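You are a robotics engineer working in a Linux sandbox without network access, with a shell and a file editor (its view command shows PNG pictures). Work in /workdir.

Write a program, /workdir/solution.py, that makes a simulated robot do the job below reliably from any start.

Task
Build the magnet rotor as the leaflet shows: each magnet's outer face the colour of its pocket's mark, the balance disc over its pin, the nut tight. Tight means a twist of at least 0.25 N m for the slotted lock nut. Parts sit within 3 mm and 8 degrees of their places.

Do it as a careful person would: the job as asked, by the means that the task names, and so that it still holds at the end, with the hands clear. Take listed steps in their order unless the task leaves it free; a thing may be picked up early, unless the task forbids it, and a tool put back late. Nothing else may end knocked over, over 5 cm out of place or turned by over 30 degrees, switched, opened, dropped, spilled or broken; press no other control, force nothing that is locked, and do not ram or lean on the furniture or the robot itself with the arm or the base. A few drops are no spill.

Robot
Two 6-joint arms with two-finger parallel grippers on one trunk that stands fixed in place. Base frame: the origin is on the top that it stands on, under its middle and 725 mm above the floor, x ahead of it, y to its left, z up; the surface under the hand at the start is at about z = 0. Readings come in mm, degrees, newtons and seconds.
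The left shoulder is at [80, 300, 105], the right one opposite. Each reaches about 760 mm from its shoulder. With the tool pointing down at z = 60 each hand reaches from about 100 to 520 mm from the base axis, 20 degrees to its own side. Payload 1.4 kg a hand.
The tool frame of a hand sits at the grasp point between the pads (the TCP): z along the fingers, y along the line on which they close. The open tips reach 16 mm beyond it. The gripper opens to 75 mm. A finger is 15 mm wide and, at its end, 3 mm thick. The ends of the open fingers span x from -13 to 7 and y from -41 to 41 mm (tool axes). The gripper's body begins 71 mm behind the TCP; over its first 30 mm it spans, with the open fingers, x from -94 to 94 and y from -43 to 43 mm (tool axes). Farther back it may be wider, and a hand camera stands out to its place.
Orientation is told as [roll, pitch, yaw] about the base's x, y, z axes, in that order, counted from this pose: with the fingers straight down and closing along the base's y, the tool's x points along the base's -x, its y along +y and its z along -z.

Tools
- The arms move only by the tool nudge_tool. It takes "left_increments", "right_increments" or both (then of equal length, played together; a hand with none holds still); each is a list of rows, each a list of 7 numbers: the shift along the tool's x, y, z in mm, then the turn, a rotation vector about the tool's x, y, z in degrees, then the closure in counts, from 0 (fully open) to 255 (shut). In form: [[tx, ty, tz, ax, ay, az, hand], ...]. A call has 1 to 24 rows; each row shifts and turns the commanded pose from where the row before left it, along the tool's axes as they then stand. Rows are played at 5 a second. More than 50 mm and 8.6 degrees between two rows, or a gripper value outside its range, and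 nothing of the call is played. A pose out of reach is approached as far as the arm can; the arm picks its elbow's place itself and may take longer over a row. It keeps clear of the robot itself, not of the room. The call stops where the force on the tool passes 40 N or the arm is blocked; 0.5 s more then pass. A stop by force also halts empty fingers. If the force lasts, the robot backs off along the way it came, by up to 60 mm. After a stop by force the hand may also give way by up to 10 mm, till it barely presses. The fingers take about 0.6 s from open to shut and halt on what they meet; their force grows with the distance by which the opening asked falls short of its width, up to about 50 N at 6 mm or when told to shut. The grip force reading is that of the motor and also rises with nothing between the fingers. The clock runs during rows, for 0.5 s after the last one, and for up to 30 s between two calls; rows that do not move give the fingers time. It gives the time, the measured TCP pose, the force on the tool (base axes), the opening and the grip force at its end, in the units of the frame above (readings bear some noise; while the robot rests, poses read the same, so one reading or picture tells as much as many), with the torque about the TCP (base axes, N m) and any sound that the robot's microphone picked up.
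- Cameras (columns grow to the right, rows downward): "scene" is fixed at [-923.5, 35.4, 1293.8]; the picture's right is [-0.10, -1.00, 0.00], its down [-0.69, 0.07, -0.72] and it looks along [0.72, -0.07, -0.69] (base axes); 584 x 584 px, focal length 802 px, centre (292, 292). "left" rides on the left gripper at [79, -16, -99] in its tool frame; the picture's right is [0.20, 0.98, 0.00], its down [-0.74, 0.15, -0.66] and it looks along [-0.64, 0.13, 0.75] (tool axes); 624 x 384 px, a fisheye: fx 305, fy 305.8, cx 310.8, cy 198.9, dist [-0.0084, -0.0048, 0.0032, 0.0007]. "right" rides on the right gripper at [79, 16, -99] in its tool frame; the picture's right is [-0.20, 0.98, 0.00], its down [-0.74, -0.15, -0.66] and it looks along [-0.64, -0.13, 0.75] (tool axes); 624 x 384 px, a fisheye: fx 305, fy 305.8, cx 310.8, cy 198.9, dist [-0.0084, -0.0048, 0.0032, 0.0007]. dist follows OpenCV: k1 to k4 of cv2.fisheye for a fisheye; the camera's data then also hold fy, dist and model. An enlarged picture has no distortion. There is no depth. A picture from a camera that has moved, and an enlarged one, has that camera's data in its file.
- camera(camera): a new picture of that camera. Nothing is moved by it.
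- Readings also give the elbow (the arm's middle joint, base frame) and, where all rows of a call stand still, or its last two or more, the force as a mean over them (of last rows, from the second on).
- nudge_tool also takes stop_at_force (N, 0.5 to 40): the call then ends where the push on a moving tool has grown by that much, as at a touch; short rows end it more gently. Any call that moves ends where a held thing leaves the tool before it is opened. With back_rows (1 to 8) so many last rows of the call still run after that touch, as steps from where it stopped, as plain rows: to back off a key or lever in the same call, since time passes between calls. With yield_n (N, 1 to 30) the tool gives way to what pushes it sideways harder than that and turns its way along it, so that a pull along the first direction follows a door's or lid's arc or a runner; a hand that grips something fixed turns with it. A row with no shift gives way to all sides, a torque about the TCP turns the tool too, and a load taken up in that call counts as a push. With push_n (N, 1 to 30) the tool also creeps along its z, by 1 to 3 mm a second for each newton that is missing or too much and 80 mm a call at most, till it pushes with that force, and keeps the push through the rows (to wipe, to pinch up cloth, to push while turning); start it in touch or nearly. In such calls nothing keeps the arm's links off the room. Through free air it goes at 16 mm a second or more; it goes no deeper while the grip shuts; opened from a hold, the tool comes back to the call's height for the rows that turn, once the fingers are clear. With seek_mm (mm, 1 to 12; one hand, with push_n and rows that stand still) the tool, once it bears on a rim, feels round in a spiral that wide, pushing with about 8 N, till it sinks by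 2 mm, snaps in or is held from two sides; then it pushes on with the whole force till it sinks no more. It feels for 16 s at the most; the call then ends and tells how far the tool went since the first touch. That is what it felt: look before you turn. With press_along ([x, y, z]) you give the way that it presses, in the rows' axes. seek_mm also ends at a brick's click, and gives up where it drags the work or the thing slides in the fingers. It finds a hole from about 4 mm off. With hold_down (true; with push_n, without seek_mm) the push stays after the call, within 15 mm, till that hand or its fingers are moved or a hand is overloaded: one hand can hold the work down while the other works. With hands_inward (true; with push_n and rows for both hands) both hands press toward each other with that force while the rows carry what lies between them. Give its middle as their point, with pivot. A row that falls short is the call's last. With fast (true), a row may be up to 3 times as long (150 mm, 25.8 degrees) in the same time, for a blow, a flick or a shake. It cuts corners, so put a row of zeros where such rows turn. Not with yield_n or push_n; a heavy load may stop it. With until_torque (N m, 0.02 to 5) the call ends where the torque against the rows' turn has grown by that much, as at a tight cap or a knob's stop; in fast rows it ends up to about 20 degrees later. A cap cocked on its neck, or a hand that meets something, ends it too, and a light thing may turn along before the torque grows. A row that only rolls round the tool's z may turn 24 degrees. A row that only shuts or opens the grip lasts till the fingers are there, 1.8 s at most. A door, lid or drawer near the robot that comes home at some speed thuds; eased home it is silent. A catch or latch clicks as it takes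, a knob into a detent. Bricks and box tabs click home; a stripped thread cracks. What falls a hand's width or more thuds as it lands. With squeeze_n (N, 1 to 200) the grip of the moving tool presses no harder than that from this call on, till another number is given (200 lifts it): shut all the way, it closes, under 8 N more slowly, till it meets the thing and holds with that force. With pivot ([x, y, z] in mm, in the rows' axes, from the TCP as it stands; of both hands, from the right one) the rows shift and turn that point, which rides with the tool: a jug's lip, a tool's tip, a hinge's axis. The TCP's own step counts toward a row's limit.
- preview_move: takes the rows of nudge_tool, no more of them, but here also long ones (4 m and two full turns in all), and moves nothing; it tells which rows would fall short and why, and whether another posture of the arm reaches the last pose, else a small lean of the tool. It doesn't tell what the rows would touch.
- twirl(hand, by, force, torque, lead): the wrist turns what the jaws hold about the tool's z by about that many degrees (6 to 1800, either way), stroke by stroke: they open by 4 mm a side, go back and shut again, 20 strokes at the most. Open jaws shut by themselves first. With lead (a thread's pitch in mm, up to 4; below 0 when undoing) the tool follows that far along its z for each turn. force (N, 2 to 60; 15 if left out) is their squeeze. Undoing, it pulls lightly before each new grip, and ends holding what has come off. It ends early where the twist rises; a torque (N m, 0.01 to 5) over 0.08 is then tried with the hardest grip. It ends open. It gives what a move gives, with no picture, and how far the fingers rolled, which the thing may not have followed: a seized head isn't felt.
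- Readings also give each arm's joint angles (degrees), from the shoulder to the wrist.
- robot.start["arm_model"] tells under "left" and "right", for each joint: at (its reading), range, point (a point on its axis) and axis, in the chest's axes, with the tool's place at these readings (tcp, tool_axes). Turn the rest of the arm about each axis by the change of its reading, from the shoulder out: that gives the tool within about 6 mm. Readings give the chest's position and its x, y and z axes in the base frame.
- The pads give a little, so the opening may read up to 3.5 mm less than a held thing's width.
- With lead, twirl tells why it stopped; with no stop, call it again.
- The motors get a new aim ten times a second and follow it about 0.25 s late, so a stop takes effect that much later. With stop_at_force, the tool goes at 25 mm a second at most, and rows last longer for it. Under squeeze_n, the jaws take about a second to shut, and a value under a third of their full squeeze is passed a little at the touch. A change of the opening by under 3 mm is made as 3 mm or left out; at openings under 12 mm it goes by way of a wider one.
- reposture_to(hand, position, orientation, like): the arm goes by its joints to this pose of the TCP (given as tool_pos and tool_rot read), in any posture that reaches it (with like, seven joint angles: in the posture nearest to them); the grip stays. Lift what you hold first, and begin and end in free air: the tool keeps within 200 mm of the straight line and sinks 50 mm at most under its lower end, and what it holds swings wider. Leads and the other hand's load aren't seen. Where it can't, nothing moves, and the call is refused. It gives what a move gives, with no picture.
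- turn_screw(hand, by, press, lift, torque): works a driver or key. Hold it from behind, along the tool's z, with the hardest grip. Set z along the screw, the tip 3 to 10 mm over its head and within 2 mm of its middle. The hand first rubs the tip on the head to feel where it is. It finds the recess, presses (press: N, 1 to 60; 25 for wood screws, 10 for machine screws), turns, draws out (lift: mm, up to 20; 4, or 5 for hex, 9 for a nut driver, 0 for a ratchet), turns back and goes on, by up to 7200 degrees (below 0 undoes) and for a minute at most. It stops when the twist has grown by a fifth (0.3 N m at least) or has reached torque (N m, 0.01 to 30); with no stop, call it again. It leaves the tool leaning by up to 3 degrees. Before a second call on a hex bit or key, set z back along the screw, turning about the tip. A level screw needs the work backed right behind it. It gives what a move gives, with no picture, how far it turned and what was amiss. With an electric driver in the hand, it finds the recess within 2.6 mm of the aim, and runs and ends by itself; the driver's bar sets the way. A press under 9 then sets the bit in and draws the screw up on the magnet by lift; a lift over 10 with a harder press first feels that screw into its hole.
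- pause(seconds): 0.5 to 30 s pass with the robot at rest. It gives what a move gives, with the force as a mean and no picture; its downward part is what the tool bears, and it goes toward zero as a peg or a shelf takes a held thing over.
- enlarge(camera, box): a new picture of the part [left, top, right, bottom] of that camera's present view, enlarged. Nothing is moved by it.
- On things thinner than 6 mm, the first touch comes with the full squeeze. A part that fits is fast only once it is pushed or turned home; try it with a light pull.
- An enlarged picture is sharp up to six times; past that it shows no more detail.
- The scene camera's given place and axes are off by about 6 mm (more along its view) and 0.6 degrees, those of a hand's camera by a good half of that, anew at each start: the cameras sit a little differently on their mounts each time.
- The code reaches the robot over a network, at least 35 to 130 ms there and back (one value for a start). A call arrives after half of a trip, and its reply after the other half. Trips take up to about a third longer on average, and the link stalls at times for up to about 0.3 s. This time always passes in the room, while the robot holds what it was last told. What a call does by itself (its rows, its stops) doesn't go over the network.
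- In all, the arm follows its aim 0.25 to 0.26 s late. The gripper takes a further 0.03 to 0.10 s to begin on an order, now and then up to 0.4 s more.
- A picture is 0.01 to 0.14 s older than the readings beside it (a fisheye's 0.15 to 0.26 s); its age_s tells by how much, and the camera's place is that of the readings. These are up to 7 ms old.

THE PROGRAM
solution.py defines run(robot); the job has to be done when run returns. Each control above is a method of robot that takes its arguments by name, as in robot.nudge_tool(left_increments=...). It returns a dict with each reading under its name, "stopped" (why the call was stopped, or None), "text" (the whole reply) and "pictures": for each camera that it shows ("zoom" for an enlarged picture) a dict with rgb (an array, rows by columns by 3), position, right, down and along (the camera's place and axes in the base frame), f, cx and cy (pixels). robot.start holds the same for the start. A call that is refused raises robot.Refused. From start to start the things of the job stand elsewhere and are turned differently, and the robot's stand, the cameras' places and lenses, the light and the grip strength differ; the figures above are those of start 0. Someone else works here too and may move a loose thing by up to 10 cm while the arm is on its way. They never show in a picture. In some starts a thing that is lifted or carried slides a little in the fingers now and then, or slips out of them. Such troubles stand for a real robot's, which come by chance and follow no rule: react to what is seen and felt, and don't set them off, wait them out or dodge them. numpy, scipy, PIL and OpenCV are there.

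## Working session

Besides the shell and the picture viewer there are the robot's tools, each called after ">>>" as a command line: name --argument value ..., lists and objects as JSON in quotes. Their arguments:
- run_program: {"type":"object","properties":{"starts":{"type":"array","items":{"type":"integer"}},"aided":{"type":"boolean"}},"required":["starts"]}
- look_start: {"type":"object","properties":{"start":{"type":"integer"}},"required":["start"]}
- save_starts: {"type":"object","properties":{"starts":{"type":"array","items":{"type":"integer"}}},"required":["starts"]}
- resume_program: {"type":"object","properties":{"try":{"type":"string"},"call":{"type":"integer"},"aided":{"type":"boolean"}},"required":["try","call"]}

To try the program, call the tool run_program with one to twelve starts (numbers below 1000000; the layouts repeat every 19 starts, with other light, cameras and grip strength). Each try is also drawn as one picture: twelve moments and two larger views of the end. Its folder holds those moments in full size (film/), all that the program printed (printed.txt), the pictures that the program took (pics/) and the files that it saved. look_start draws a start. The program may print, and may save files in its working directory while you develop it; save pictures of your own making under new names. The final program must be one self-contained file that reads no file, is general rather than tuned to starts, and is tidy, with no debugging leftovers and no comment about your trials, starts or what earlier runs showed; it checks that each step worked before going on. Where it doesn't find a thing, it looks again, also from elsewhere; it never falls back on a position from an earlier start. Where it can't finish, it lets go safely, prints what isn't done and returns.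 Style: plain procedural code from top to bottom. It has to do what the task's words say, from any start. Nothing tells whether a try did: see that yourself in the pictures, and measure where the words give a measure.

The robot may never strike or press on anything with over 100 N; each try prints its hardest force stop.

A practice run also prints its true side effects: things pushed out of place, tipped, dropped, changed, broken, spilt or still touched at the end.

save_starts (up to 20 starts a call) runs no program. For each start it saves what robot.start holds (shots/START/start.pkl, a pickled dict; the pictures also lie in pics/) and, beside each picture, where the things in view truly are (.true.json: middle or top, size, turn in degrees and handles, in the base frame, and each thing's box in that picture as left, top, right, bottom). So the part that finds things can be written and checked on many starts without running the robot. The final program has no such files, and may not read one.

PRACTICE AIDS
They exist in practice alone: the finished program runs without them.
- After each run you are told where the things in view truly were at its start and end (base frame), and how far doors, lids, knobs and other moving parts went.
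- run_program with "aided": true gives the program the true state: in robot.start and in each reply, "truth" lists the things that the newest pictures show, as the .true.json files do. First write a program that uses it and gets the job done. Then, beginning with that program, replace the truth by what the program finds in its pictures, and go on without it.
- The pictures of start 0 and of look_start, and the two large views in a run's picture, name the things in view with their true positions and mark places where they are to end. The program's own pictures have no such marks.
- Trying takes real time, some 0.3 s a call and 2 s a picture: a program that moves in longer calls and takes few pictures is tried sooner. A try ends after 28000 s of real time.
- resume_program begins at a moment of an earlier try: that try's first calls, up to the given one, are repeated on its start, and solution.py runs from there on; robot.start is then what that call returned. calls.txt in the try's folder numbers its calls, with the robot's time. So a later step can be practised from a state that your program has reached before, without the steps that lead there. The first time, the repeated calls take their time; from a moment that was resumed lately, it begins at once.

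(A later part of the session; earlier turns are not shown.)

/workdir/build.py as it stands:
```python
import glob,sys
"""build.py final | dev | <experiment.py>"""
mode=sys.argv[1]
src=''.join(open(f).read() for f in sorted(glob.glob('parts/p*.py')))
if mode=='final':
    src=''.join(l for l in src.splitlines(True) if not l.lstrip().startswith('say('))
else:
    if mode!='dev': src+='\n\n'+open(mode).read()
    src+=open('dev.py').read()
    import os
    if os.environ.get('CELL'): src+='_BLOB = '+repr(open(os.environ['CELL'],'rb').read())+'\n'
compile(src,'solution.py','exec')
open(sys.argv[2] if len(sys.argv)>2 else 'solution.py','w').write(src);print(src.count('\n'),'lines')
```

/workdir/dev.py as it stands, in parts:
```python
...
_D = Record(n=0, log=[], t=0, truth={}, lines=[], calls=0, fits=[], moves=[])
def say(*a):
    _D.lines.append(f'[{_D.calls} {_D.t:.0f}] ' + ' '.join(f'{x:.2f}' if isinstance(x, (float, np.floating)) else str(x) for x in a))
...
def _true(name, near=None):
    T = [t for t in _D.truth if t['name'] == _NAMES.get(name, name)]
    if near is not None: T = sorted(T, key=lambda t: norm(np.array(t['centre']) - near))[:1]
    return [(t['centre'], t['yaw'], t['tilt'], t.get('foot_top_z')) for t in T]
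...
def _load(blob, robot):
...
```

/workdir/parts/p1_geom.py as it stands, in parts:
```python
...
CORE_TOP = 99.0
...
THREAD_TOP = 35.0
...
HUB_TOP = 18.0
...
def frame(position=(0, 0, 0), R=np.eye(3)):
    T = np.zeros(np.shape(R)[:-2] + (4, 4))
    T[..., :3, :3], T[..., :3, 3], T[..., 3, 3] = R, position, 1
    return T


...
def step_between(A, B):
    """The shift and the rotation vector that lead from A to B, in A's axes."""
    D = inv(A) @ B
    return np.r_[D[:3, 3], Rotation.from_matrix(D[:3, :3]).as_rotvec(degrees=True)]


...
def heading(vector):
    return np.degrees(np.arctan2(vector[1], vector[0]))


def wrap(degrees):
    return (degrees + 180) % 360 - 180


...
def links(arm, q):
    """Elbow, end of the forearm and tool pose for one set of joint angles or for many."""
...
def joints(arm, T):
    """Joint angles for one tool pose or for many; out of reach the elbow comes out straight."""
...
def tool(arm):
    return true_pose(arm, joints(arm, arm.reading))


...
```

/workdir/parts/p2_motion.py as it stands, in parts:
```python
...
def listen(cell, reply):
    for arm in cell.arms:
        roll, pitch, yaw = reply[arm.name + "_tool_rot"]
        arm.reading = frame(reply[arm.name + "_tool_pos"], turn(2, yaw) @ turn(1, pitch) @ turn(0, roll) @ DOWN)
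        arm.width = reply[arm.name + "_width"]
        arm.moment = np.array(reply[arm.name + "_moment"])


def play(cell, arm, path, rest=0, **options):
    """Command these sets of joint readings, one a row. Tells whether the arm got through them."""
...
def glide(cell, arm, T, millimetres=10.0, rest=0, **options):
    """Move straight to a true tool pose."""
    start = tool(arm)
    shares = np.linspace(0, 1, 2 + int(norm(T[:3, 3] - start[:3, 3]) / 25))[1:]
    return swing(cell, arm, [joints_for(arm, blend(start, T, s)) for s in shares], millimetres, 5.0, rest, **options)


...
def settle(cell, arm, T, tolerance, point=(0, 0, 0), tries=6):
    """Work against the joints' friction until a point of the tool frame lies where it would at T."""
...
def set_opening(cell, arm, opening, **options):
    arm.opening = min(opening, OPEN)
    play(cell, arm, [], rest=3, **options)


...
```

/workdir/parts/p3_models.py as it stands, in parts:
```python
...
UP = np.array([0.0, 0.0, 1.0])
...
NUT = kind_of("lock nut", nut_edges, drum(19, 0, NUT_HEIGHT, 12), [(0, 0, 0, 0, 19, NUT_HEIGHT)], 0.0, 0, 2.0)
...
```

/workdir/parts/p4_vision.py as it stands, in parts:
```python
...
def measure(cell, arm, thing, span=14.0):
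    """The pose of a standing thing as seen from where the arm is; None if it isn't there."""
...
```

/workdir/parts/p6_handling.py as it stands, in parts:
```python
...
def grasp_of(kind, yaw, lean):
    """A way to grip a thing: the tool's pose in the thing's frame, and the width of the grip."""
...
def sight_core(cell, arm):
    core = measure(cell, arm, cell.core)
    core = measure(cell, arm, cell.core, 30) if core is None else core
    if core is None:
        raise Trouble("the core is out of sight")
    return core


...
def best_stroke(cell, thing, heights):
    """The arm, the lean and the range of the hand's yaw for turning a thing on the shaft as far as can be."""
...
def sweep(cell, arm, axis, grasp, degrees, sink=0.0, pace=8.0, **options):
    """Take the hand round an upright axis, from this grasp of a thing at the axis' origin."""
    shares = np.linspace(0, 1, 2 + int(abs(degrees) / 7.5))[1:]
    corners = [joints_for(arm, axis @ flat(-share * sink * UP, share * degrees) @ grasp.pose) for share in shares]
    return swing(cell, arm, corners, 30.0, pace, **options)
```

```bash
cd /workdir && for r in 018_start8 018_start0; do echo == $r; grep -vE '\] (spot|identify|slots|pin) ' runs/$r/dev.txt | sed -n '/plan/,$p' | cut -c1-260; done
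```

```text
== 018_start8
[44 91] plan (np.float64(21.4), 20, np.int64(1), np.int64(400)) 30 -127.73
[46 100] travel right [71.5 49.8 46.7 67.2 26.8 60.1] [ 1.1  2.2 -2.3  0.8  1.   1.5] [ 0.8  1.1  1.7 -2.7 -2.7 -2.8]
[47 100] fit 16 q 0.93 n 179 [ 0.3  2.2  4.5 -1.8  1.   0. ]
[47 100] hole 0.20 0.03 1.50
[48 102] float [ 4.2 -0.8  6.5 -0.4  0.3  0.4] [  0.5 -10.    1.5   2.7   0.6   0.9] [0 1 1 1 1 0]
[49 103] float [ 5.7  4.2  4.5 -1.2  0.6  0.6] [ 0.7 -5.3 -3.6 -6.9 -1.  -1.7] [0 1 0 0 0 0]
[50 105] float [-5.  -3.5 -4.8  1.  -0.7 -0.2] [ 0.7  4.4  4.7  4.3 -1.6  3.6] [0 0 0 1 0 0]
[54 110] grip [ 0.7  0.6 -0.1 -0.1  0.3 -0. ]
[55 112] width 41.30
[56 114] float [ 8.   5.5  4.3 -1.4  1.3  1.1] [  0.7  -4.2  -6.5 -10.4   3.4   0.8] [0 0 1 1 0 0]
[57 116] float [ 3.4 -0.8  3.7 -0.1  0.5  0.4] [ 0.2 -5.9  0.6  1.4  3.9  1.9] [0 0 1 1 0 0]
[58 117] float [ 3.3 -0.8  4.  -0.1  0.5  0.3] [-0.  -6.4  1.1  1.   3.7  1.1] [0 0 0 0 0 0]
[60 125] travel right [ 35.7   0.2  90.2  77.2 -27.5 -66.8] [-2.8  0.9  0.2 -1.  -1.8  0.2] [ 0.8 -6.5 -8.6 -4.3 -2.2 -2.1]
[61 125] fit 17 q 0.80 n 157 [ 0.5  0.  -0.3  0.  -0.5 -0. ]
[61 125] fit 18 q 0.77 n 159 [ 0.2 -0.3 -1.7 -0.7  0.6 -0.2]
[61 125] line up [ 1.7  4.8  7.3  0.6 -0.7  0.3] [ 0.1  0.4  0.1 -0.5  0.1  0. ] [([328.0, -159.0, 171.0], -25.0, 1, [161.0, 182.0])]
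[62 128] float [ 1.6  0.1  0.5  0.2  0.5 -0.1] [ 0.1 -2.3  0.7 -2.2 -4.1  0.3] [0 0 1 1 1 0]
[69 134] fit 19 q 0.80 n 157 [ 0.5  0.  -0.3  0.  -0.5 -0. ]
[69 134] fit 20 q 0.81 n 144 [ 0.6 -1.4 -0.9 -0.6  0.6  0.3]
[69 134] line up [-2.4  0.1 -2.   0.3  0.3 -0.3] [ 0.1  0.4  0.1 -0.5  0.1  0. ] [([330.0, -165.0, 162.0], -26.0, 1, [152.0, 171.0])]
[70 136] float [-0.7 -0.8  0.4  0.3  0.3  0.2] [ 2.8 -2.2  3.  -4.  -1.6  1. ] [0 0 0 0 0 0]
[77 142] fit 21 q 0.80 n 157 [ 0.4  0.  -0.3  0.  -0.4 -0. ]
[77 142] fit 22 q 0.79 n 155 [-0.3 -1.3 -0.5 -0.7  0.5 -0.2]
[77 142] line up [-0.3  1.5  0.2  0.2  0.   0. ] [ 0.1  0.4  0.1 -0.4  0.1  0. ] [([330.0, -162.0, 164.0], -25.0, 0, [155.0, 174.0])]
[80 145] fit 23 q 0.81 n 157 [ 0.4  0.  -0.3  0.  -0.4 -0. ]
[80 145] fit 24 q 0.76 n 142 [-0.1 -0.2 -0.6 -0.3  0.4  0.1]
[80 145] line up [ 0.4  0.2  0.3 -0.1 -0.1 -0.1] [ 0.1  0.3  0.1 -0.4  0.1  0. ] [([331.0, -162.0, 164.0], -25.0, 0, [155.0, 174.0])]
[81 148] enter 0 [0. 0. 0.] [ -1.    0.2 -13.9   0.1   0.4  -0.3]
[82 150] z 20 [ 0.8  0.5 19.2  0.5 -0.2 -0.2] [2.4, 2.6, -1.5]
[83 150] fit 25 q 0.71 n 157 [ 0.5  0.  -0.3 -0.  -0.4 -0. ]
[83 150] fit 26 q 0.88 n 161 [-0.9 -0.3 -0.1 -0.3  0.5 -0. ]
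[83 150]    seen [-0.1 -0.4 18.8  0.5 -0.4 -0.1] [([332.0, -163.0, 127.0], -26.0, 1, [117.0, 137.0])]
[84 154] z 5 [ 0.8 -0.   8.5  0.2 -0.6 -0.3] [3.1, 2.3, 1.3]
[85 154] fit 27 q 0.63 n 157 [ 0.6  0.  -0.2 -0.  -0.5  0. ]
[85 154] fit 28 q 0.87 n 158 [-0.1 -0.3  0.  -0.4  0.4 -0. ]
[85 154]    seen [-0.2 -1.   7.9  0.1 -0.7 -0.2] [([332.0, -163.0, 117.0], -25.0, 1, [107.0, 127.0])]
[86 157] z -5 [ 1.1  0.3  7.1 -0.3 -1.4 -0.2] [-0.2, 2.2, 7.8]
[87 157] fit 29 q 0.67 n 157 [ 0.6  0.  -0.2 -0.  -0.5  0. ]
[87 157] fit 30 q 0.86 n 156 [-0.1  0.2 -0.9 -0.2  0.4  0.1]
[87 157]    seen [-0.  -1.1  7.6 -0.4 -1.4 -0.2] [([332.0, -163.0, 116.0], -25.0, 2, [106.0, 127.0])]
[91 163] fit 31 q 0.53 n 214 [-0.   0.6 -0.6 -0.   0.4  0. ]
[91 163] left [([332.0, -163.0, 116.0], -26.0, 3, [103.0, 128.0])]
[91 163] plan (np.float64(25.0), -10, np.int64(1), np.int64(360)) -20 63.45
[92 170] travel right [  -9.2   47.5   57.    67.    18.9 -110.1] [-1.3  3.6 -1.8 -0.2  0.9 -0.5] [ 0.8 -6.5 -3.9  2.9 -2.2 -2.1]
[93 172] travel right [  -9.2   47.5   57.    67.    18.9 -110.1] [-1.5  1.6 -1.1  1.1  1.   1.5] [ 0.7  4.9 -6.9  2.9 -2.2 -2.1]
[94 172] fit 32 q 0.00 n 117 [ 0.  0. -0.  0.  0.  0.]
[95 172] fit 33 q 0.02 n 119 [ 0.4  2.8 -0.6 -0.   0.   0. ]
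[95 172] the lock nut is not where it was
[95 172] plan (np.float64(25.0), -10, np.int64(1), np.int64(360)) -20 63.45
[96 175] travel right [  -9.2   47.5   57.    67.    18.9 -110.1] [-1.4  1.2 -0.7  0.8  0.9  1.4] [ 0.2  6.5 -6.9  2.9 -2.2 -1.3]
[97 175] fit 34 q 0.00 n 117 [ 0.  0. -0.  0. -0.  0.]
[98 175] fit 35 q 0.02 n 125 [ 1.9  0.9 -0.6  0.  -0.   0. ]
[98 175] the lock nut is not where it was
[98 175] plan (np.float64(25.0), -10, np.int64(1), np.int64(360)) -20 63.45
[99 180] travel right [  -9.2   47.5   57.    67.    18.9 -110.1] [-1.2  0.3  1.2 -0.2  0.9  1.4] [ 0.1  6.5 -6.9  2.9 -2.2 -1.1]
[100 180] fit 36 q 0.00 n 110 [ 0.  0. -0.  0.  0. -0.]
[101 180] fit 37 q 0.02 n 133 [ 1.9 -2.8 -0.1  0.   0.  -0. ]
[101 180] the lock nut is not where it was
[102 184] !! nudge_tool None ['right hand out of reach, approached as far as the arm can: row 12 (row 12: joint 4 at its end (1 is at the shoulder); short by 18.0 mm and 4.0 degrees)']
[102 184] travel right [  35.9   11.    78.1   95.8  -28.7 -101.3] [-0.1 -1.3  1.1 -0.6  0.3  0.2] [ 0.1  6.5 -6.9  2.9 -2.2 -0.8]
== 018_start0
[44 89] plan (np.float64(28.0), 0, np.int64(1), np.int64(486)) 10 65.05
[45 95] travel right [ 81.5  33.5  72.6  67.5  -6.8 -58.5] [ 0.8  0.9 -0.5 -0.5  0.3  0.6] [ 0.3  2.  -2.   0.8  1.  -0.1]
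[46 95] fit 17 q 0.71 n 172 [-3.5  1.5  6.5  0.7 -0.6  0. ]
[46 95] hole 0.06 0.02 0.50
[47 97] float [ 3.3  0.   4.4  0.3  0.7 -0.1] [-1.1 -5.4 -2.8  1.3 -4.1  0.9] [0 1 1 1 0 1]
[48 98] float [-0.4  1.3  0.2 -0.2 -0.3 -0.2] [-1.2 -0.4  0.5  2.7  1.4 -1.5] [0 0 0 0 0 0]
[50 101] grip [ 0.2 -0.6  0.4 -0.1 -0.1 -0. ]
[51 102] width 41.40
[52 105] float [ 3.  -1.3  8.2  0.9  0.9 -0. ] [  0.  -10.   -4.    1.4  -1.7   1.4] [0 1 1 1 0 0]
[53 106] float [ 0.2 -2.4  5.3  1.   0.3  0.2] [ 1.4 -6.6 -1.5 -1.3  3.4  1.5] [0 1 0 0 0 0]
[54 108] float [ 0.3 -1.8  2.   0.5  0.4  0.3] [ 2.  -3.1  0.3 -3.4 -1.   1.6] [0 1 0 0 0 0]
[55 113] travel right [ 25.    8.8  79.1  81.9  -1.8 -23.1] [-1.   3.5 -0.1 -0.9 -0.4 -0.1] [  0.3 -15.6  -7.5   3.    1.    0.6]
[56 115] travel right [ 25.    8.8  79.1  81.9  -1.8 -23.1] [-0.7  0.5 -1.6 -0.7  0.6 -0.9] [ 0.3 -4.4 -7.5  3.   1.   0.6]
[57 115] fit 18 q 0.84 n 159 [-0.6 -0.  -0.2  0.  -0.4 -0. ]
[57 115] fit 19 q 0.84 n 124 [ 1.2 -1.1 -3.8  0.   0.5 -0. ]
[57 115] line up [ 1.4  1.2  9.8  0.1 -0.4 -0. ] [ 0.5 -0.5  0.3 -0.3 -0.3 -0. ] [([333.0, -161.0, 173.0], -46.0, 0, [164.0, 183.0])]
[58 117] float [ 0.3 -0.8  3.2  0.6  0.3 -0.1] [-0.9 -3.1 -3.7  2.   4.3 -0.1] [0 0 1 1 0 0]
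[59 118] float [ 0.9 -0.1  0.3 -0.2  0.7 -0.1] [ 1.5 -3.5  2.9 -5.1 -4.1 -2.3] [0 0 0 0 0 0]
[64 123] fit 20 q 0.81 n 158 [-0.6 -0.  -0.2  0.  -0.4 -0. ]
[64 123] fit 21 q 0.77 n 119 [ 1.4 -0.8 -2.8  0.2  0.4  0.2]
[64 123] line up [-0.  -0.3  0.4 -0.2  0.  -0.2] [ 0.5 -0.5  0.3 -0.3 -0.3 -0. ] [([333.0, -163.0, 164.0], -46.0, 1, [154.0, 174.0])]
[65 126] enter 0 [0. 0. 0.] [  0.7   1.2 -13.7   0.5   0.5   0.2]
[66 128] z 20 [-0.1 -0.6 18.3  0.   0.7  0.2] [4.4, 2.8, -1.5]
[67 128] fit 22 q 0.81 n 158 [-0.6 -0.  -0.2  0.  -0.5 -0. ]
[67 128] fit 23 q 0.81 n 129 [ 0.2 -0.3 -0.7  0.1  0.3 -0.1]
[67 128]    seen [-0.3 -0.4 17.4  0.1  0.7  0.3] [([333.0, -163.0, 126.0], -46.0, 2, [115.0, 136.0])]
[68 131] z 5 [0.  1.4 3.4 0.3 0.6 0.1] [3.7, 1.6, -1.9]
[69 131] fit 24 q 0.75 n 159 [-0.6 -0.  -0.2  0.  -0.4 -0. ]
[69 131] fit 25 q 0.86 n 133 [-1.1  0.  -0.1  0.1  0.2  0.2]
[69 131]    seen [-0.   0.4  1.9  0.5  0.8  0.1] [([332.0, -162.0, 110.0], -46.0, 2, [100.0, 121.0])]
[70 134] z -5 [ 0.1 -0.2  0.7 -0.3 -0.3 -0.2] [3.0, 1.9, 3.6]
[71 134] fit 26 q 0.80 n 158 [-0.6  0.  -0.2  0.  -0.5 -0. ]
[71 134] fit 27 q 0.91 n 139 [-0.1 -1.  -0.4 -0.2  0.2 -0.1]
[71 134]    seen [ 0.1  0.1 -0.5  0.  -0.2 -0. ] [([332.0, -163.0, 108.0], -46.0, 0, [99.0, 117.0])]
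[75 139] fit 28 q 0.74 n 219 [-0.4  0.1 -1.  -0.3  0.2  0. ]
[75 139] left [([332.0, -163.0, 108.0], -46.0, 0, [99.0, 117.0])]
[75 139] plan (np.float64(26.5), 0, np.int64(1), np.int64(151)) -15 43.95
[76 146] travel right [-13.8  47.4  55.4  70.8 -12.5 109.8] [ 1.   2.8 -2.   0.  -1.1  0.1] [ 0.3 -2.3 -4.3  1.8  1.   0.6]
[77 146] fit 29 q 0.85 n 140 [ 0.6 -0.3 -0.2  0.6  0.4 -0. ]
[78 148] float [-1.3 -3.1  1.   0.4 -0.  -0.3] [-1.9 -2.8  1.9  3.9 -1.4 -2.2] [0 1 1 1 0 0]
[79 150] float [-1.8  1.   1.4 -0.2 -0.8 -0.1] [ 1.1 -1.9  2.1 -5.5 -6.9 -1.3] [0 0 0 0 0 0]
[81 152] grip [-0.1  0.5  1.5 -0.   0.2  0. ]
[82 154] width 36.80
[83 157] float [-3.9  0.1  1.2 -0.2 -0.9 -0.1] [-1.4 -2.5  2.9 -6.5 -7.6  1.2] [0 1 1 1 1 0]
[84 158] float [-2.1  0.8  4.6 -0.5  0.2  0. ] [-1.8 -2.5 -7.2  5.   3.6  3.1] [0 0 0 1 1 0]
[85 159] float [-2.4  1.4  2.7 -0.5 -0.6 -0.4] [-0.2 -1.9 -1.9 -3.2 -3.2 -1.8] [0 0 1 0 0 0]
[86 165] travel right [ 42.4  -0.4  96.1  80.4 -13.2  99.8] [-0.4  0.3  1.5 -1.6 -0.7  0.2] [ 0.3  1.  -6.1  3.7 -2.2  0.6]
[87 165] fit 30 q 0.88 n 112 [-1.2  0.  -0.3 -0.  -0.4  0. ]
[87 165] fit 31 q 0.71 n 136 [ 0.7  0.5  0.1  1.1 -0.2  0.2]
[87 165] line up [-0.4  2.8  8.2 -0.8  0.5 -0.3] [-0.3  1.3 -0.   0.4  0.1 -0. ] [([330.0, -161.0, 169.0], 148.0, 1, [162.0, 176.0])]
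[88 167] float [-1.5 -0.5  1.1 -0.2 -0.3 -0.1] [-1.6 -2.5  0.1 -0.7 -1.9  1.1] [1 1 1 1 1 1]
[95 174] fit 32 q 0.82 n 112 [-1.2  0.  -0.3 -0.  -0.3 -0. ]
[95 174] fit 33 q 0.73 n 135 [-0.3 -0.4  0.9  0.8 -0.3 -0. ]
[95 174] line up [ 0.9  0.3 -1.1  0.1  0.2  0. ] [-0.2  1.3 -0.   0.3  0.1 -0. ] [([333.0, -162.0, 159.0], 148.0, 1, [153.0, 166.0])]
[102 181] fit 34 q 0.82 n 112 [-1.2  0.  -0.3 -0.  -0.3 -0. ]
[102 181] fit 35 q 0.74 n 133 [ 0.3  1.1 -0.1  0.7 -0.2 -0.1]
[102 181] line up [ 0.3 -0.2  0.7  0.1  0.1  0. ] [-0.2  1.3 -0.1  0.3  0.1 -0. ] [([332.0, -163.0, 160.0], 148.0, 1, [154.0, 167.0])]
[103 184] enter 0 [0. 0. 0.] [ -0.9  -0.2 -12.3   0.3   0.3   0.1]
[104 186] z 36 [-0.  -0.2 36.4 -0.2 -0.  -0.2] [2.8, 2.4, 1.2]
[105 186] fit 36 q 0.84 n 112 [-1.2  0.  -0.3 -0.  -0.3 -0. ]
[105 186] fit 37 q 0.73 n 177 [-0.1 -0.2  0.9  0.2 -0.4  0.1]
[105 186]    seen [-1.2 -1.7 35.5  0.1  0.1 -0.2] [([332.0, -164.0, 141.0], 148.0, 1, [134.0, 148.0])]
[106 188] z 32 [ 0.6  1.7 32.8 -0.   0.1  0.3] [2.1, 2.2, 2.4]
[107 188] fit 38 q 0.82 n 112 [-1.1 -0.  -0.3 -0.  -0.2 -0. ]
[107 188] fit 39 q 0.72 n 177 [ 0.1 -0.1  0.6  0.2 -0.3  0. ]
[107 188]    seen [-0.3  0.5 32.2  0.4  0.1  0.2] [([331.0, -162.0, 137.0], 149.0, 1, [131.0, 144.0])]
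[108 191] z 28 [-0.2 -0.3 28.7 -0.1  0.1  0.1] [1.8, 3.7, 1.3]
[109 191] fit 40 q 0.79 n 112 [-1.3 -0.  -0.2  0.  -0.1 -0. ]
[109 191] fit 41 q 0.73 n 176 [ 0.8  0.4  0.7  0.2 -0.2 -0.2]
[109 191]    seen [-0.3 -0.  27.9  0.1 -0.   0.2] [([332.0, -163.0, 133.0], 149.0, 1, [126.0, 140.0])]
[110 193] z 24 [ 0.2 -0.  24.8 -0.4 -0.1  0.2] [2.0, 2.2, 1.5]
[111 193] fit 42 q 0.64 n 112 [-0.7 -0.  -0.3  0.  -0.2 -0. ]
[111 193] fit 43 q 0.73 n 176 [ 0.2  0.6  0.4  0.2 -0.2  0.2]
[111 193]    seen [ 0.1 -0.9 24.5  0.1 -0.1  0.2] [([332.0, -163.0, 130.0], 149.0, 0, [123.0, 136.0])]
[115 198] fit 44 q 0.72 n 189 [-0.2 -1.1 -0.1  0.2 -0.2 -0.1]
[115 198] left [([332.0, -163.0, 130.0], 149.0, 0, [123.0, 136.0])]
[115 198] stroke right 5 245 435 24.00
[116 202] travel right [31.1  7.5 86.2 85.4  6.6 85.8] [-1.8  1.   0.5 -0.2  0.4 -0.5] [ 0.3  3.  -6.9  4.9  1.   0.6]
[117 202] fit 45 q 0.66 n 213 [ 0.4 -0.1 -1.5  0.1  0.1 -0.1]
[117 202] nut [([332.0, -163.0, 130.0], 149.0, 0, [123.0, 136.0])]
[120 207] closed 36.80 [ 0.5 -0.1  0.   0.3 -0.   0. ] [-0.2, 0.26, -0.04]
[122 215] swept True [-0.5  0.1  1.3  0.2 -0.3 -0.5] [0.16, -0.44, 0.07] [3.6, 2.5, 1.2]
[126 224] fit 46 q 0.70 n 220 [-0.6 -0.4  0.2  0.  -0.2  0.2]
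[126 224] nut [([332.0, -163.0, 129.0], -41.0, 0, [122.0, 135.0])]
[128 228] closed 36.80 [ 0.1 -0.3  0.8 -0.3  0.4 -0.2] [0.08, 0.03, -0.05]
[130 236] swept True [-1.7  0.1  2.5  0.7 -0.5  0. ] [-0.02, 0.0, 0.07] [4.4, 1.2, 0.8]
[134 245] fit 47 q 0.68 n 209 [-0.2  0.2 -0.1  0.2 -0.2  0. ]
[134 245] nut [([332.0, -163.0, 128.0], 130.0, 0, [121.0, 134.0])]
[136 248] closed 36.80 [ 0.8 -0.2 -0.7 -0.1  0.3 -0.1] [-0.05, 0.1, -0.03]
[138 256] swept True [-2.4  0.3  1.1  0.3 -0.9 -0.2] [-0.16, 0.08, 0.09] [4.1, 2.8, 2.0]
[142 266] fit 48 q 0.68 n 209 [-0.1  0.2  0.1  0.2 -0.2  0. ]
[142 266] nut [([332.0, -163.0, 127.0], -60.0, 0, [121.0, 134.0])]
[144 269] closed 36.80 [ 0.3 -0.2 -0.5 -0.2  0.4  0.1] [-0.06, 0.14, 0.0]
[146 277] swept True [-1.9  0.4  1.   0.3 -1.1 -0.1] [-0.12, 0.15, 0.06] [8.0, 3.1, 3.6]
[150 286] fit 49 q 0.68 n 210 [ 0.3 -0.1  0.   0.1 -0.2 -0.1]
[150 286] nut [([332.0, -163.0, 126.0], 111.0, 0, [120.0, 133.0])]
```

View /workdir/runs/018_start0/film.png

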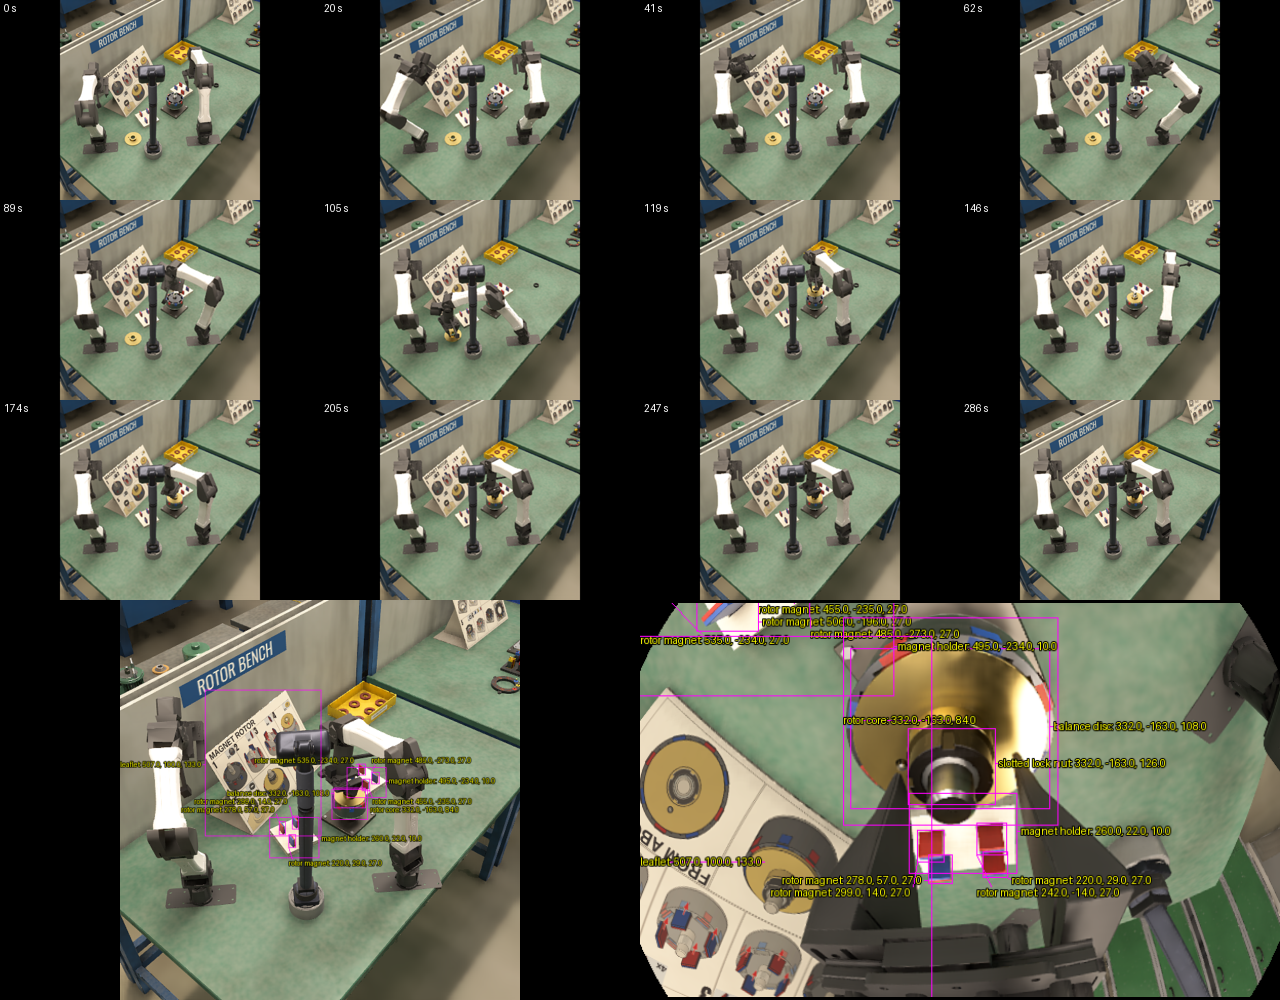

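```bash
cd /workdir && ls runs/018_start0/*.pkl
cat > e6.py <<'E'
def run(robot):
    cell = _load(_BLOB, robot)
    listen(cell, robot.start)
    nut = [t for t in cell.things if t.kind is NUT][0]
    s = best_stroke(cell, nut, (HUB_TOP, THREAD_TOP + 5)); arm = s.arm; say('stroke', arm.name, s.lean, s.low, s.high)
    g = grasp_of(NUT, s.high, s.lean)
    def M(): return _D.log[-1][3][arm.name + '_moment'], _D.log[-1][3][arm.name + '_force']
    for k in range(6):
        core = sight_core(cell, arm); t = _true('lock nut'); say('nut', t, [x for x in _D.truth if 'nut' in x['name']], _true('rotor core'), _true('balance disc')); h = t[0][0][2] - 6.5 - CORE_TOP
        axis = core @ frame(h * UP)
        glide(cell, arm, axis @ g.pose, rest=1); settle(cell, arm, axis @ g.pose, 1.2)
        set_opening(cell, arm, 0); say('closed', arm.width, step_between(axis @ g.pose, tool(arm)), M())
        y0 = heading(tool(arm)[:3, 1])
        ok = sweep(cell, arm, axis, g, s.low - s.high, .8, pace=8 if k < 2 else 3, until_torque=.3)
        say('swept', ok, wrap(y0 - heading(tool(arm)[:3, 1])), M())
        if not ok:
            for j in range(14):
                c = measure(cell, arm, cell.core)
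                say('  tight', wrap(y0 - heading(tool(arm)[:3, 1])), _true('lock nut'), _true('rotor core'), _true('balance disc'))
                yaw = heading((inv(axis) @ links(arm, joints(arm, arm.command) + arm.errors[:6])[2])[:3, 1]) - 90
                q = joints(arm, arm.command); q[5] -= 2
                play(cell, arm, [q], rest=2); say('  ', wrap(y0 - heading(tool(arm)[:3, 1])), wrap(y0 - heading(arm.command[:3, 1])), M())
            break
        set_opening(cell, arm, 52)
        sweep(cell, arm, axis, grasp_of(NUT, s.low, s.lean), s.high - s.low, rest=2)
    set_opening(cell, arm, 52)
    core = sight_core(cell, arm); say('nut', _true('lock nut'))
E
CELL=runs/018_start0/cell149.pkl python build.py e6.py
```

```text
runs/018_start0/cell115.pkl
runs/018_start0/cell149.pkl
runs/018_start0/cell75.pkl
runs/018_start0/dev.pkl
1444 lines
```

>>> resume_program --try "018_start0" --call 150 --aided true

```text
start 0: the program ran to its end; ended at 430 s after 74 calls; force stops 0; side effects: pm nut is still touched; picture: runs/019_start0/film.png
truly, at the start (base frame, mm): rotor magnet middle [220.0, 29.0, 27.0], turned -63.0 degrees; rotor magnet middle [278.0, 57.0, 27.0], turned 117.0 degrees; rotor magnet middle [299.0, 14.0, 27.0], turned -63.0 degrees; rotor magnet middle [455.0, -235.0, 27.0], turned 128.0 degrees; rotor magnet middle [506.0, -196.0, 27.0], turned -52.0 degrees; rotor magnet middle [485.0, -273.0, 27.0], turned -52.0 degrees; rotor magnet middle [535.0, -234.0, 27.0], turned 128.0 degrees; balance disc middle [108.0, 112.0, 9.0], turned -24.0 degrees; slotted lock nut middle [534.0, -491.0, 7.0], turned 102.0 degrees; rotor core middle [332.0, -163.0, 84.0], turned -45.0 degrees; magnet holder middle [495.0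, -234.0, 10.0], turned -52.0 degrees; leaflet middle [507.0, 100.0, 133.0], turned -37.0 degrees; magnet holder middle [260.0, 22.0, 10.0], turned -63.0 degrees
truly, at the end (base frame, mm): rotor magnet middle [220.0, 29.0, 27.0], turned -63.0 degrees; rotor magnet middle [278.0, 57.0, 27.0], turned 117.0 degrees; rotor magnet middle [242.0, -14.0, 27.0], turned -63.0 degrees; rotor magnet middle [299.0, 14.0, 27.0], turned -63.0 degrees; rotor magnet middle [455.0, -235.0, 27.0], turned 128.0 degrees; rotor magnet middle [506.0, -196.0, 27.0], turned -52.0 degrees; rotor magnet middle [485.0, -273.0, 27.0], turned -52.0 degrees; rotor magnet middle [535.0, -234.0, 27.0], turned 128.0 degrees; balance disc middle [332.0, -163.0, 108.0], turned -49.0 degrees; slotted lock nut middle [332.0, -163.0, 124.0], turned 130.0 degrees; rotor core middle [332.0, -163.0, 84.0], turned -48.0 degrees; magnet holder middle [495.0, -234.0, 10.0], turned -52.0 degrees; magnet holder middle [260.0, 22.0, 10.0], turned -63.0 degrees; leaflet middle [507.0, 100.0, 133.0], turned -37.0 degrees
```

```bash
cd /workdir && grep -vE '\] (spot|identify|slots|pin|fit) ' runs/019_start0/dev.txt | cut -c1-420
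```

```text
[0 0] stroke right 5 245 435
[1 0] nut [([332.0, -163.0, 126.0], 111.0, 0, [120.0, 133.0])] [{'name': 'slotted lock nut', 'centre': [332.0, -163.0, 126.0], 'size': [38.0, 38.0, 13.0], 'yaw': 111.0, 'tilt': 0, 'foot_top_z': [120.0, 133.0]}] [([332.0, -163.0, 84.0], -45.0, 0, [16.0, 151.0])] [([332.0, -163.0, 108.0], -46.0, 0, [99.0, 117.0])]
[4 292] closed 36.80 [-0.2  0.1  0.8  0.  -0.2 -0.1] ([-0.01, -0.08, -0.03], [0.3, 1.5, -0.3])
[6 303] swept True -169.73 ([-0.29, 0.29, 0.08], [6.4, 1.8, 2.6])
[10 312] nut [([332.0, -163.0, 126.0], -79.0, 0, [119.0, 132.0])] [{'name': 'slotted lock nut', 'centre': [332.0, -163.0, 126.0], 'size': [38.0, 38.0, 13.0], 'yaw': -79.0, 'tilt': 0, 'foot_top_z': [119.0, 132.0]}] [([332.0, -163.0, 84.0], -45.0, 0, [16.0, 151.0])] [([332.0, -163.0, 108.0], -46.0, 0, [99.0, 117.0])]
[18 322] closed 36.80 [-0.2  0.2 -0.9 -0.1  0.1 -0.4] ([0.13, -0.04, 0.05], [-0.2, -0.3, -0.3])
[20 331] swept True -169.70 ([0.01, -0.25, 0.1], [3.8, 1.9, 2.0])
[24 340] nut [([332.0, -163.0, 125.0], 91.0, 0, [118.0, 131.0])] [{'name': 'slotted lock nut', 'centre': [332.0, -163.0, 125.0], 'size': [38.0, 38.0, 13.0], 'yaw': 91.0, 'tilt': 0, 'foot_top_z': [118.0, 131.0]}] [([332.0, -163.0, 84.0], -45.0, 0, [16.0, 151.0])] [([332.0, -163.0, 108.0], -46.0, 0, [99.0, 117.0])]
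[27 345] closed 36.80 [-0.8  0.   0.2  0.1 -0.1  0. ] ([0.02, -0.13, 0.01], [-0.5, 0.1, 1.1])
[31 369] swept True -170.13 ([-0.2, 0.07, 0.1], [6.2, 2.5, 1.3])
[35 378] nut [([332.0, -163.0, 124.0], -99.0, 0, [117.0, 130.0])] [{'name': 'slotted lock nut', 'centre': [332.0, -163.0, 124.0], 'size': [38.0, 38.0, 13.0], 'yaw': -99.0, 'tilt': 0, 'foot_top_z': [117.0, 130.0]}] [([332.0, -163.0, 84.0], -45.0, 0, [16.0, 151.0])] [([332.0, -163.0, 108.0], -46.0, 0, [99.0, 117.0])]
[39 384] closed 36.80 [ 0.5  0.3  0.3  0.1  0.1 -0.1] ([-0.11, 0.02, -0.03], [-2.5, -0.8, 0.3])
[42 401] !! nudge_tool stopped in row 11 (right hand): the torque grew by the amount asked; the commanded pose is now the measured one ['stopped in row 11 (right hand): the torque grew by the amount asked; the commanded pose is now the measured one']
[42 401] swept False 124.81 ([0.05, -0.07, -0.09], [0.1, -0.2, -1.2])
[43 401]   tight 124.70 [([332.0, -163.0, 124.0], 137.0, 0, [117.0, 130.0])] [([332.0, -163.0, 84.0], -48.0, 0, [16.0, 151.0])] [([332.0, -163.0, 108.0], -49.0, 0, [99.0, 117.0])]
[44 403]    124.80 128.71 ([0.01, 0.0, 0.19], [1.5, -0.3, -0.6])
[45 403]   tight 124.70 [([332.0, -163.0, 124.0], 137.0, 0, [117.0, 130.0])] [([332.0, -163.0, 84.0], -48.0, 0, [16.0, 151.0])] [([332.0, -163.0, 108.0], -49.0, 0, [99.0, 117.0])]
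[46 405]    125.00 130.70 ([0.31, -0.02, 0.44], [3.3, -0.4, 2.1])
[47 405]   tight 124.89 [([332.0, -163.0, 124.0], 136.0, 0, [117.0, 130.0])] [([332.0, -163.0, 84.0], -48.0, 0, [16.0, 151.0])] [([332.0, -163.0, 108.0], -49.0, 0, [99.0, 117.0])]
[48 407]    126.19 132.69 ([0.42, -0.12, 0.5], [0.1, -1.6, -1.4])
[49 407]   tight 126.09 [([332.0, -163.0, 124.0], 135.0, 0, [117.0, 130.0])] [([332.0, -163.0, 84.0], -48.0, 0, [16.0, 151.0])] [([332.0, -163.0, 108.0], -49.0, 0, [99.0, 117.0])]
[50 409]    127.81 134.68 ([0.48, -0.1, 0.62], [2.2, -1.0, 2.4])
[51 409]   tight 127.71 [([332.0, -163.0, 124.0], 134.0, 0, [117.0, 130.0])] [([332.0, -163.0, 84.0], -48.0, 0, [16.0, 151.0])] [([332.0, -163.0, 108.0], -49.0, 0, [99.0, 117.0])]
[52 411]    129.21 136.68 ([0.5, -0.12, 0.69], [-0.4, -3.7, -2.1])
[53 411]   tight 129.12 [([332.0, -163.0, 124.0], 133.0, 0, [117.0, 130.0])] [([332.0, -163.0, 84.0], -48.0, 0, [16.0, 151.0])] [([332.0, -163.0, 108.0], -49.0, 0, [99.0, 117.0])]
[54 413]    130.95 138.67 ([0.61, -0.07, 0.71], [1.0, -3.2, -0.6])
[55 413]   tight 130.86 [([332.0, -163.0, 124.0], 132.0, 0, [117.0, 130.0])] [([332.0, -163.0, 84.0], -48.0, 0, [16.0, 151.0])] [([332.0, -163.0, 108.0], -49.0, 0, [99.0, 117.0])]
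[56 415]    132.37 140.67 ([0.54, -0.07, 0.76], [4.0, -3.5, 2.1])
[57 415]   tight 132.30 [([332.0, -163.0, 124.0], 132.0, 0, [117.0, 130.0])] [([332.0, -163.0, 84.0], -48.0, 0, [16.0, 151.0])] [([332.0, -163.0, 108.0], -49.0, 0, [99.0, 117.0])]
[58 417]    134.20 142.66 ([0.46, -0.09, 0.77], [-0.5, -3.8, 0.2])
[59 417]   tight 134.13 [([332.0, -163.0, 124.0], 131.0, 0, [117.0, 130.0])] [([332.0, -163.0, 84.0], -48.0, 0, [16.0, 151.0])] [([332.0, -163.0, 108.0], -49.0, 0, [99.0, 117.0])]
[60 419]    136.43 144.66 ([0.39, -0.05, 0.75], [2.5, -2.7, 1.2])
[61 419]   tight 136.36 [([332.0, -163.0, 124.0], 131.0, 0, [117.0, 130.0])] [([332.0, -163.0, 84.0], -48.0, 0, [16.0, 151.0])] [([332.0, -163.0, 108.0], -49.0, 0, [99.0, 117.0])]
[62 421]    138.57 146.66 ([0.42, -0.05, 0.68], [1.0, -4.0, 0.5])
[63 421]   tight 138.51 [([332.0, -163.0, 124.0], 131.0, 0, [117.0, 130.0])] [([332.0, -163.0, 84.0], -48.0, 0, [16.0, 151.0])] [([332.0, -163.0, 108.0], -49.0, 0, [99.0, 117.0])]
[64 422]    141.42 148.65 ([0.32, -0.07, 0.6], [3.0, -3.0, 2.3])
[65 422]   tight 141.36 [([332.0, -163.0, 124.0], 131.0, 0, [117.0, 130.0])] [([332.0, -163.0, 84.0], -48.0, 0, [16.0, 151.0])] [([332.0, -163.0, 108.0], -49.0, 0, [99.0, 117.0])]
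[66 424]    143.68 150.65 ([0.6, -0.22, 0.53], [-1.8, -5.2, -0.9])
[67 424]   tight 143.62 [([332.0, -163.0, 124.0], 130.0, 0, [117.0, 130.0])] [([332.0, -163.0, 84.0], -48.0, 0, [16.0, 151.0])] [([332.0, -163.0, 108.0], -49.0, 0, [99.0, 117.0])]
[68 426]    145.42 152.65 ([0.31, -0.02, 0.57], [0.4, -3.8, 1.5])
[69 426]   tight 145.37 [([332.0, -163.0, 124.0], 130.0, 0, [117.0, 130.0])] [([332.0, -163.0, 84.0], -48.0, 0, [16.0, 151.0])] [([332.0, -163.0, 108.0], -49.0, 0, [99.0, 117.0])]
[70 428]    146.98 154.65 ([0.44, -0.15, 0.65], [3.1, -4.0, 1.9])
[72 430] nut [([332.0, -163.0, 124.0], 130.0, 0, [117.0, 130.0])]
```

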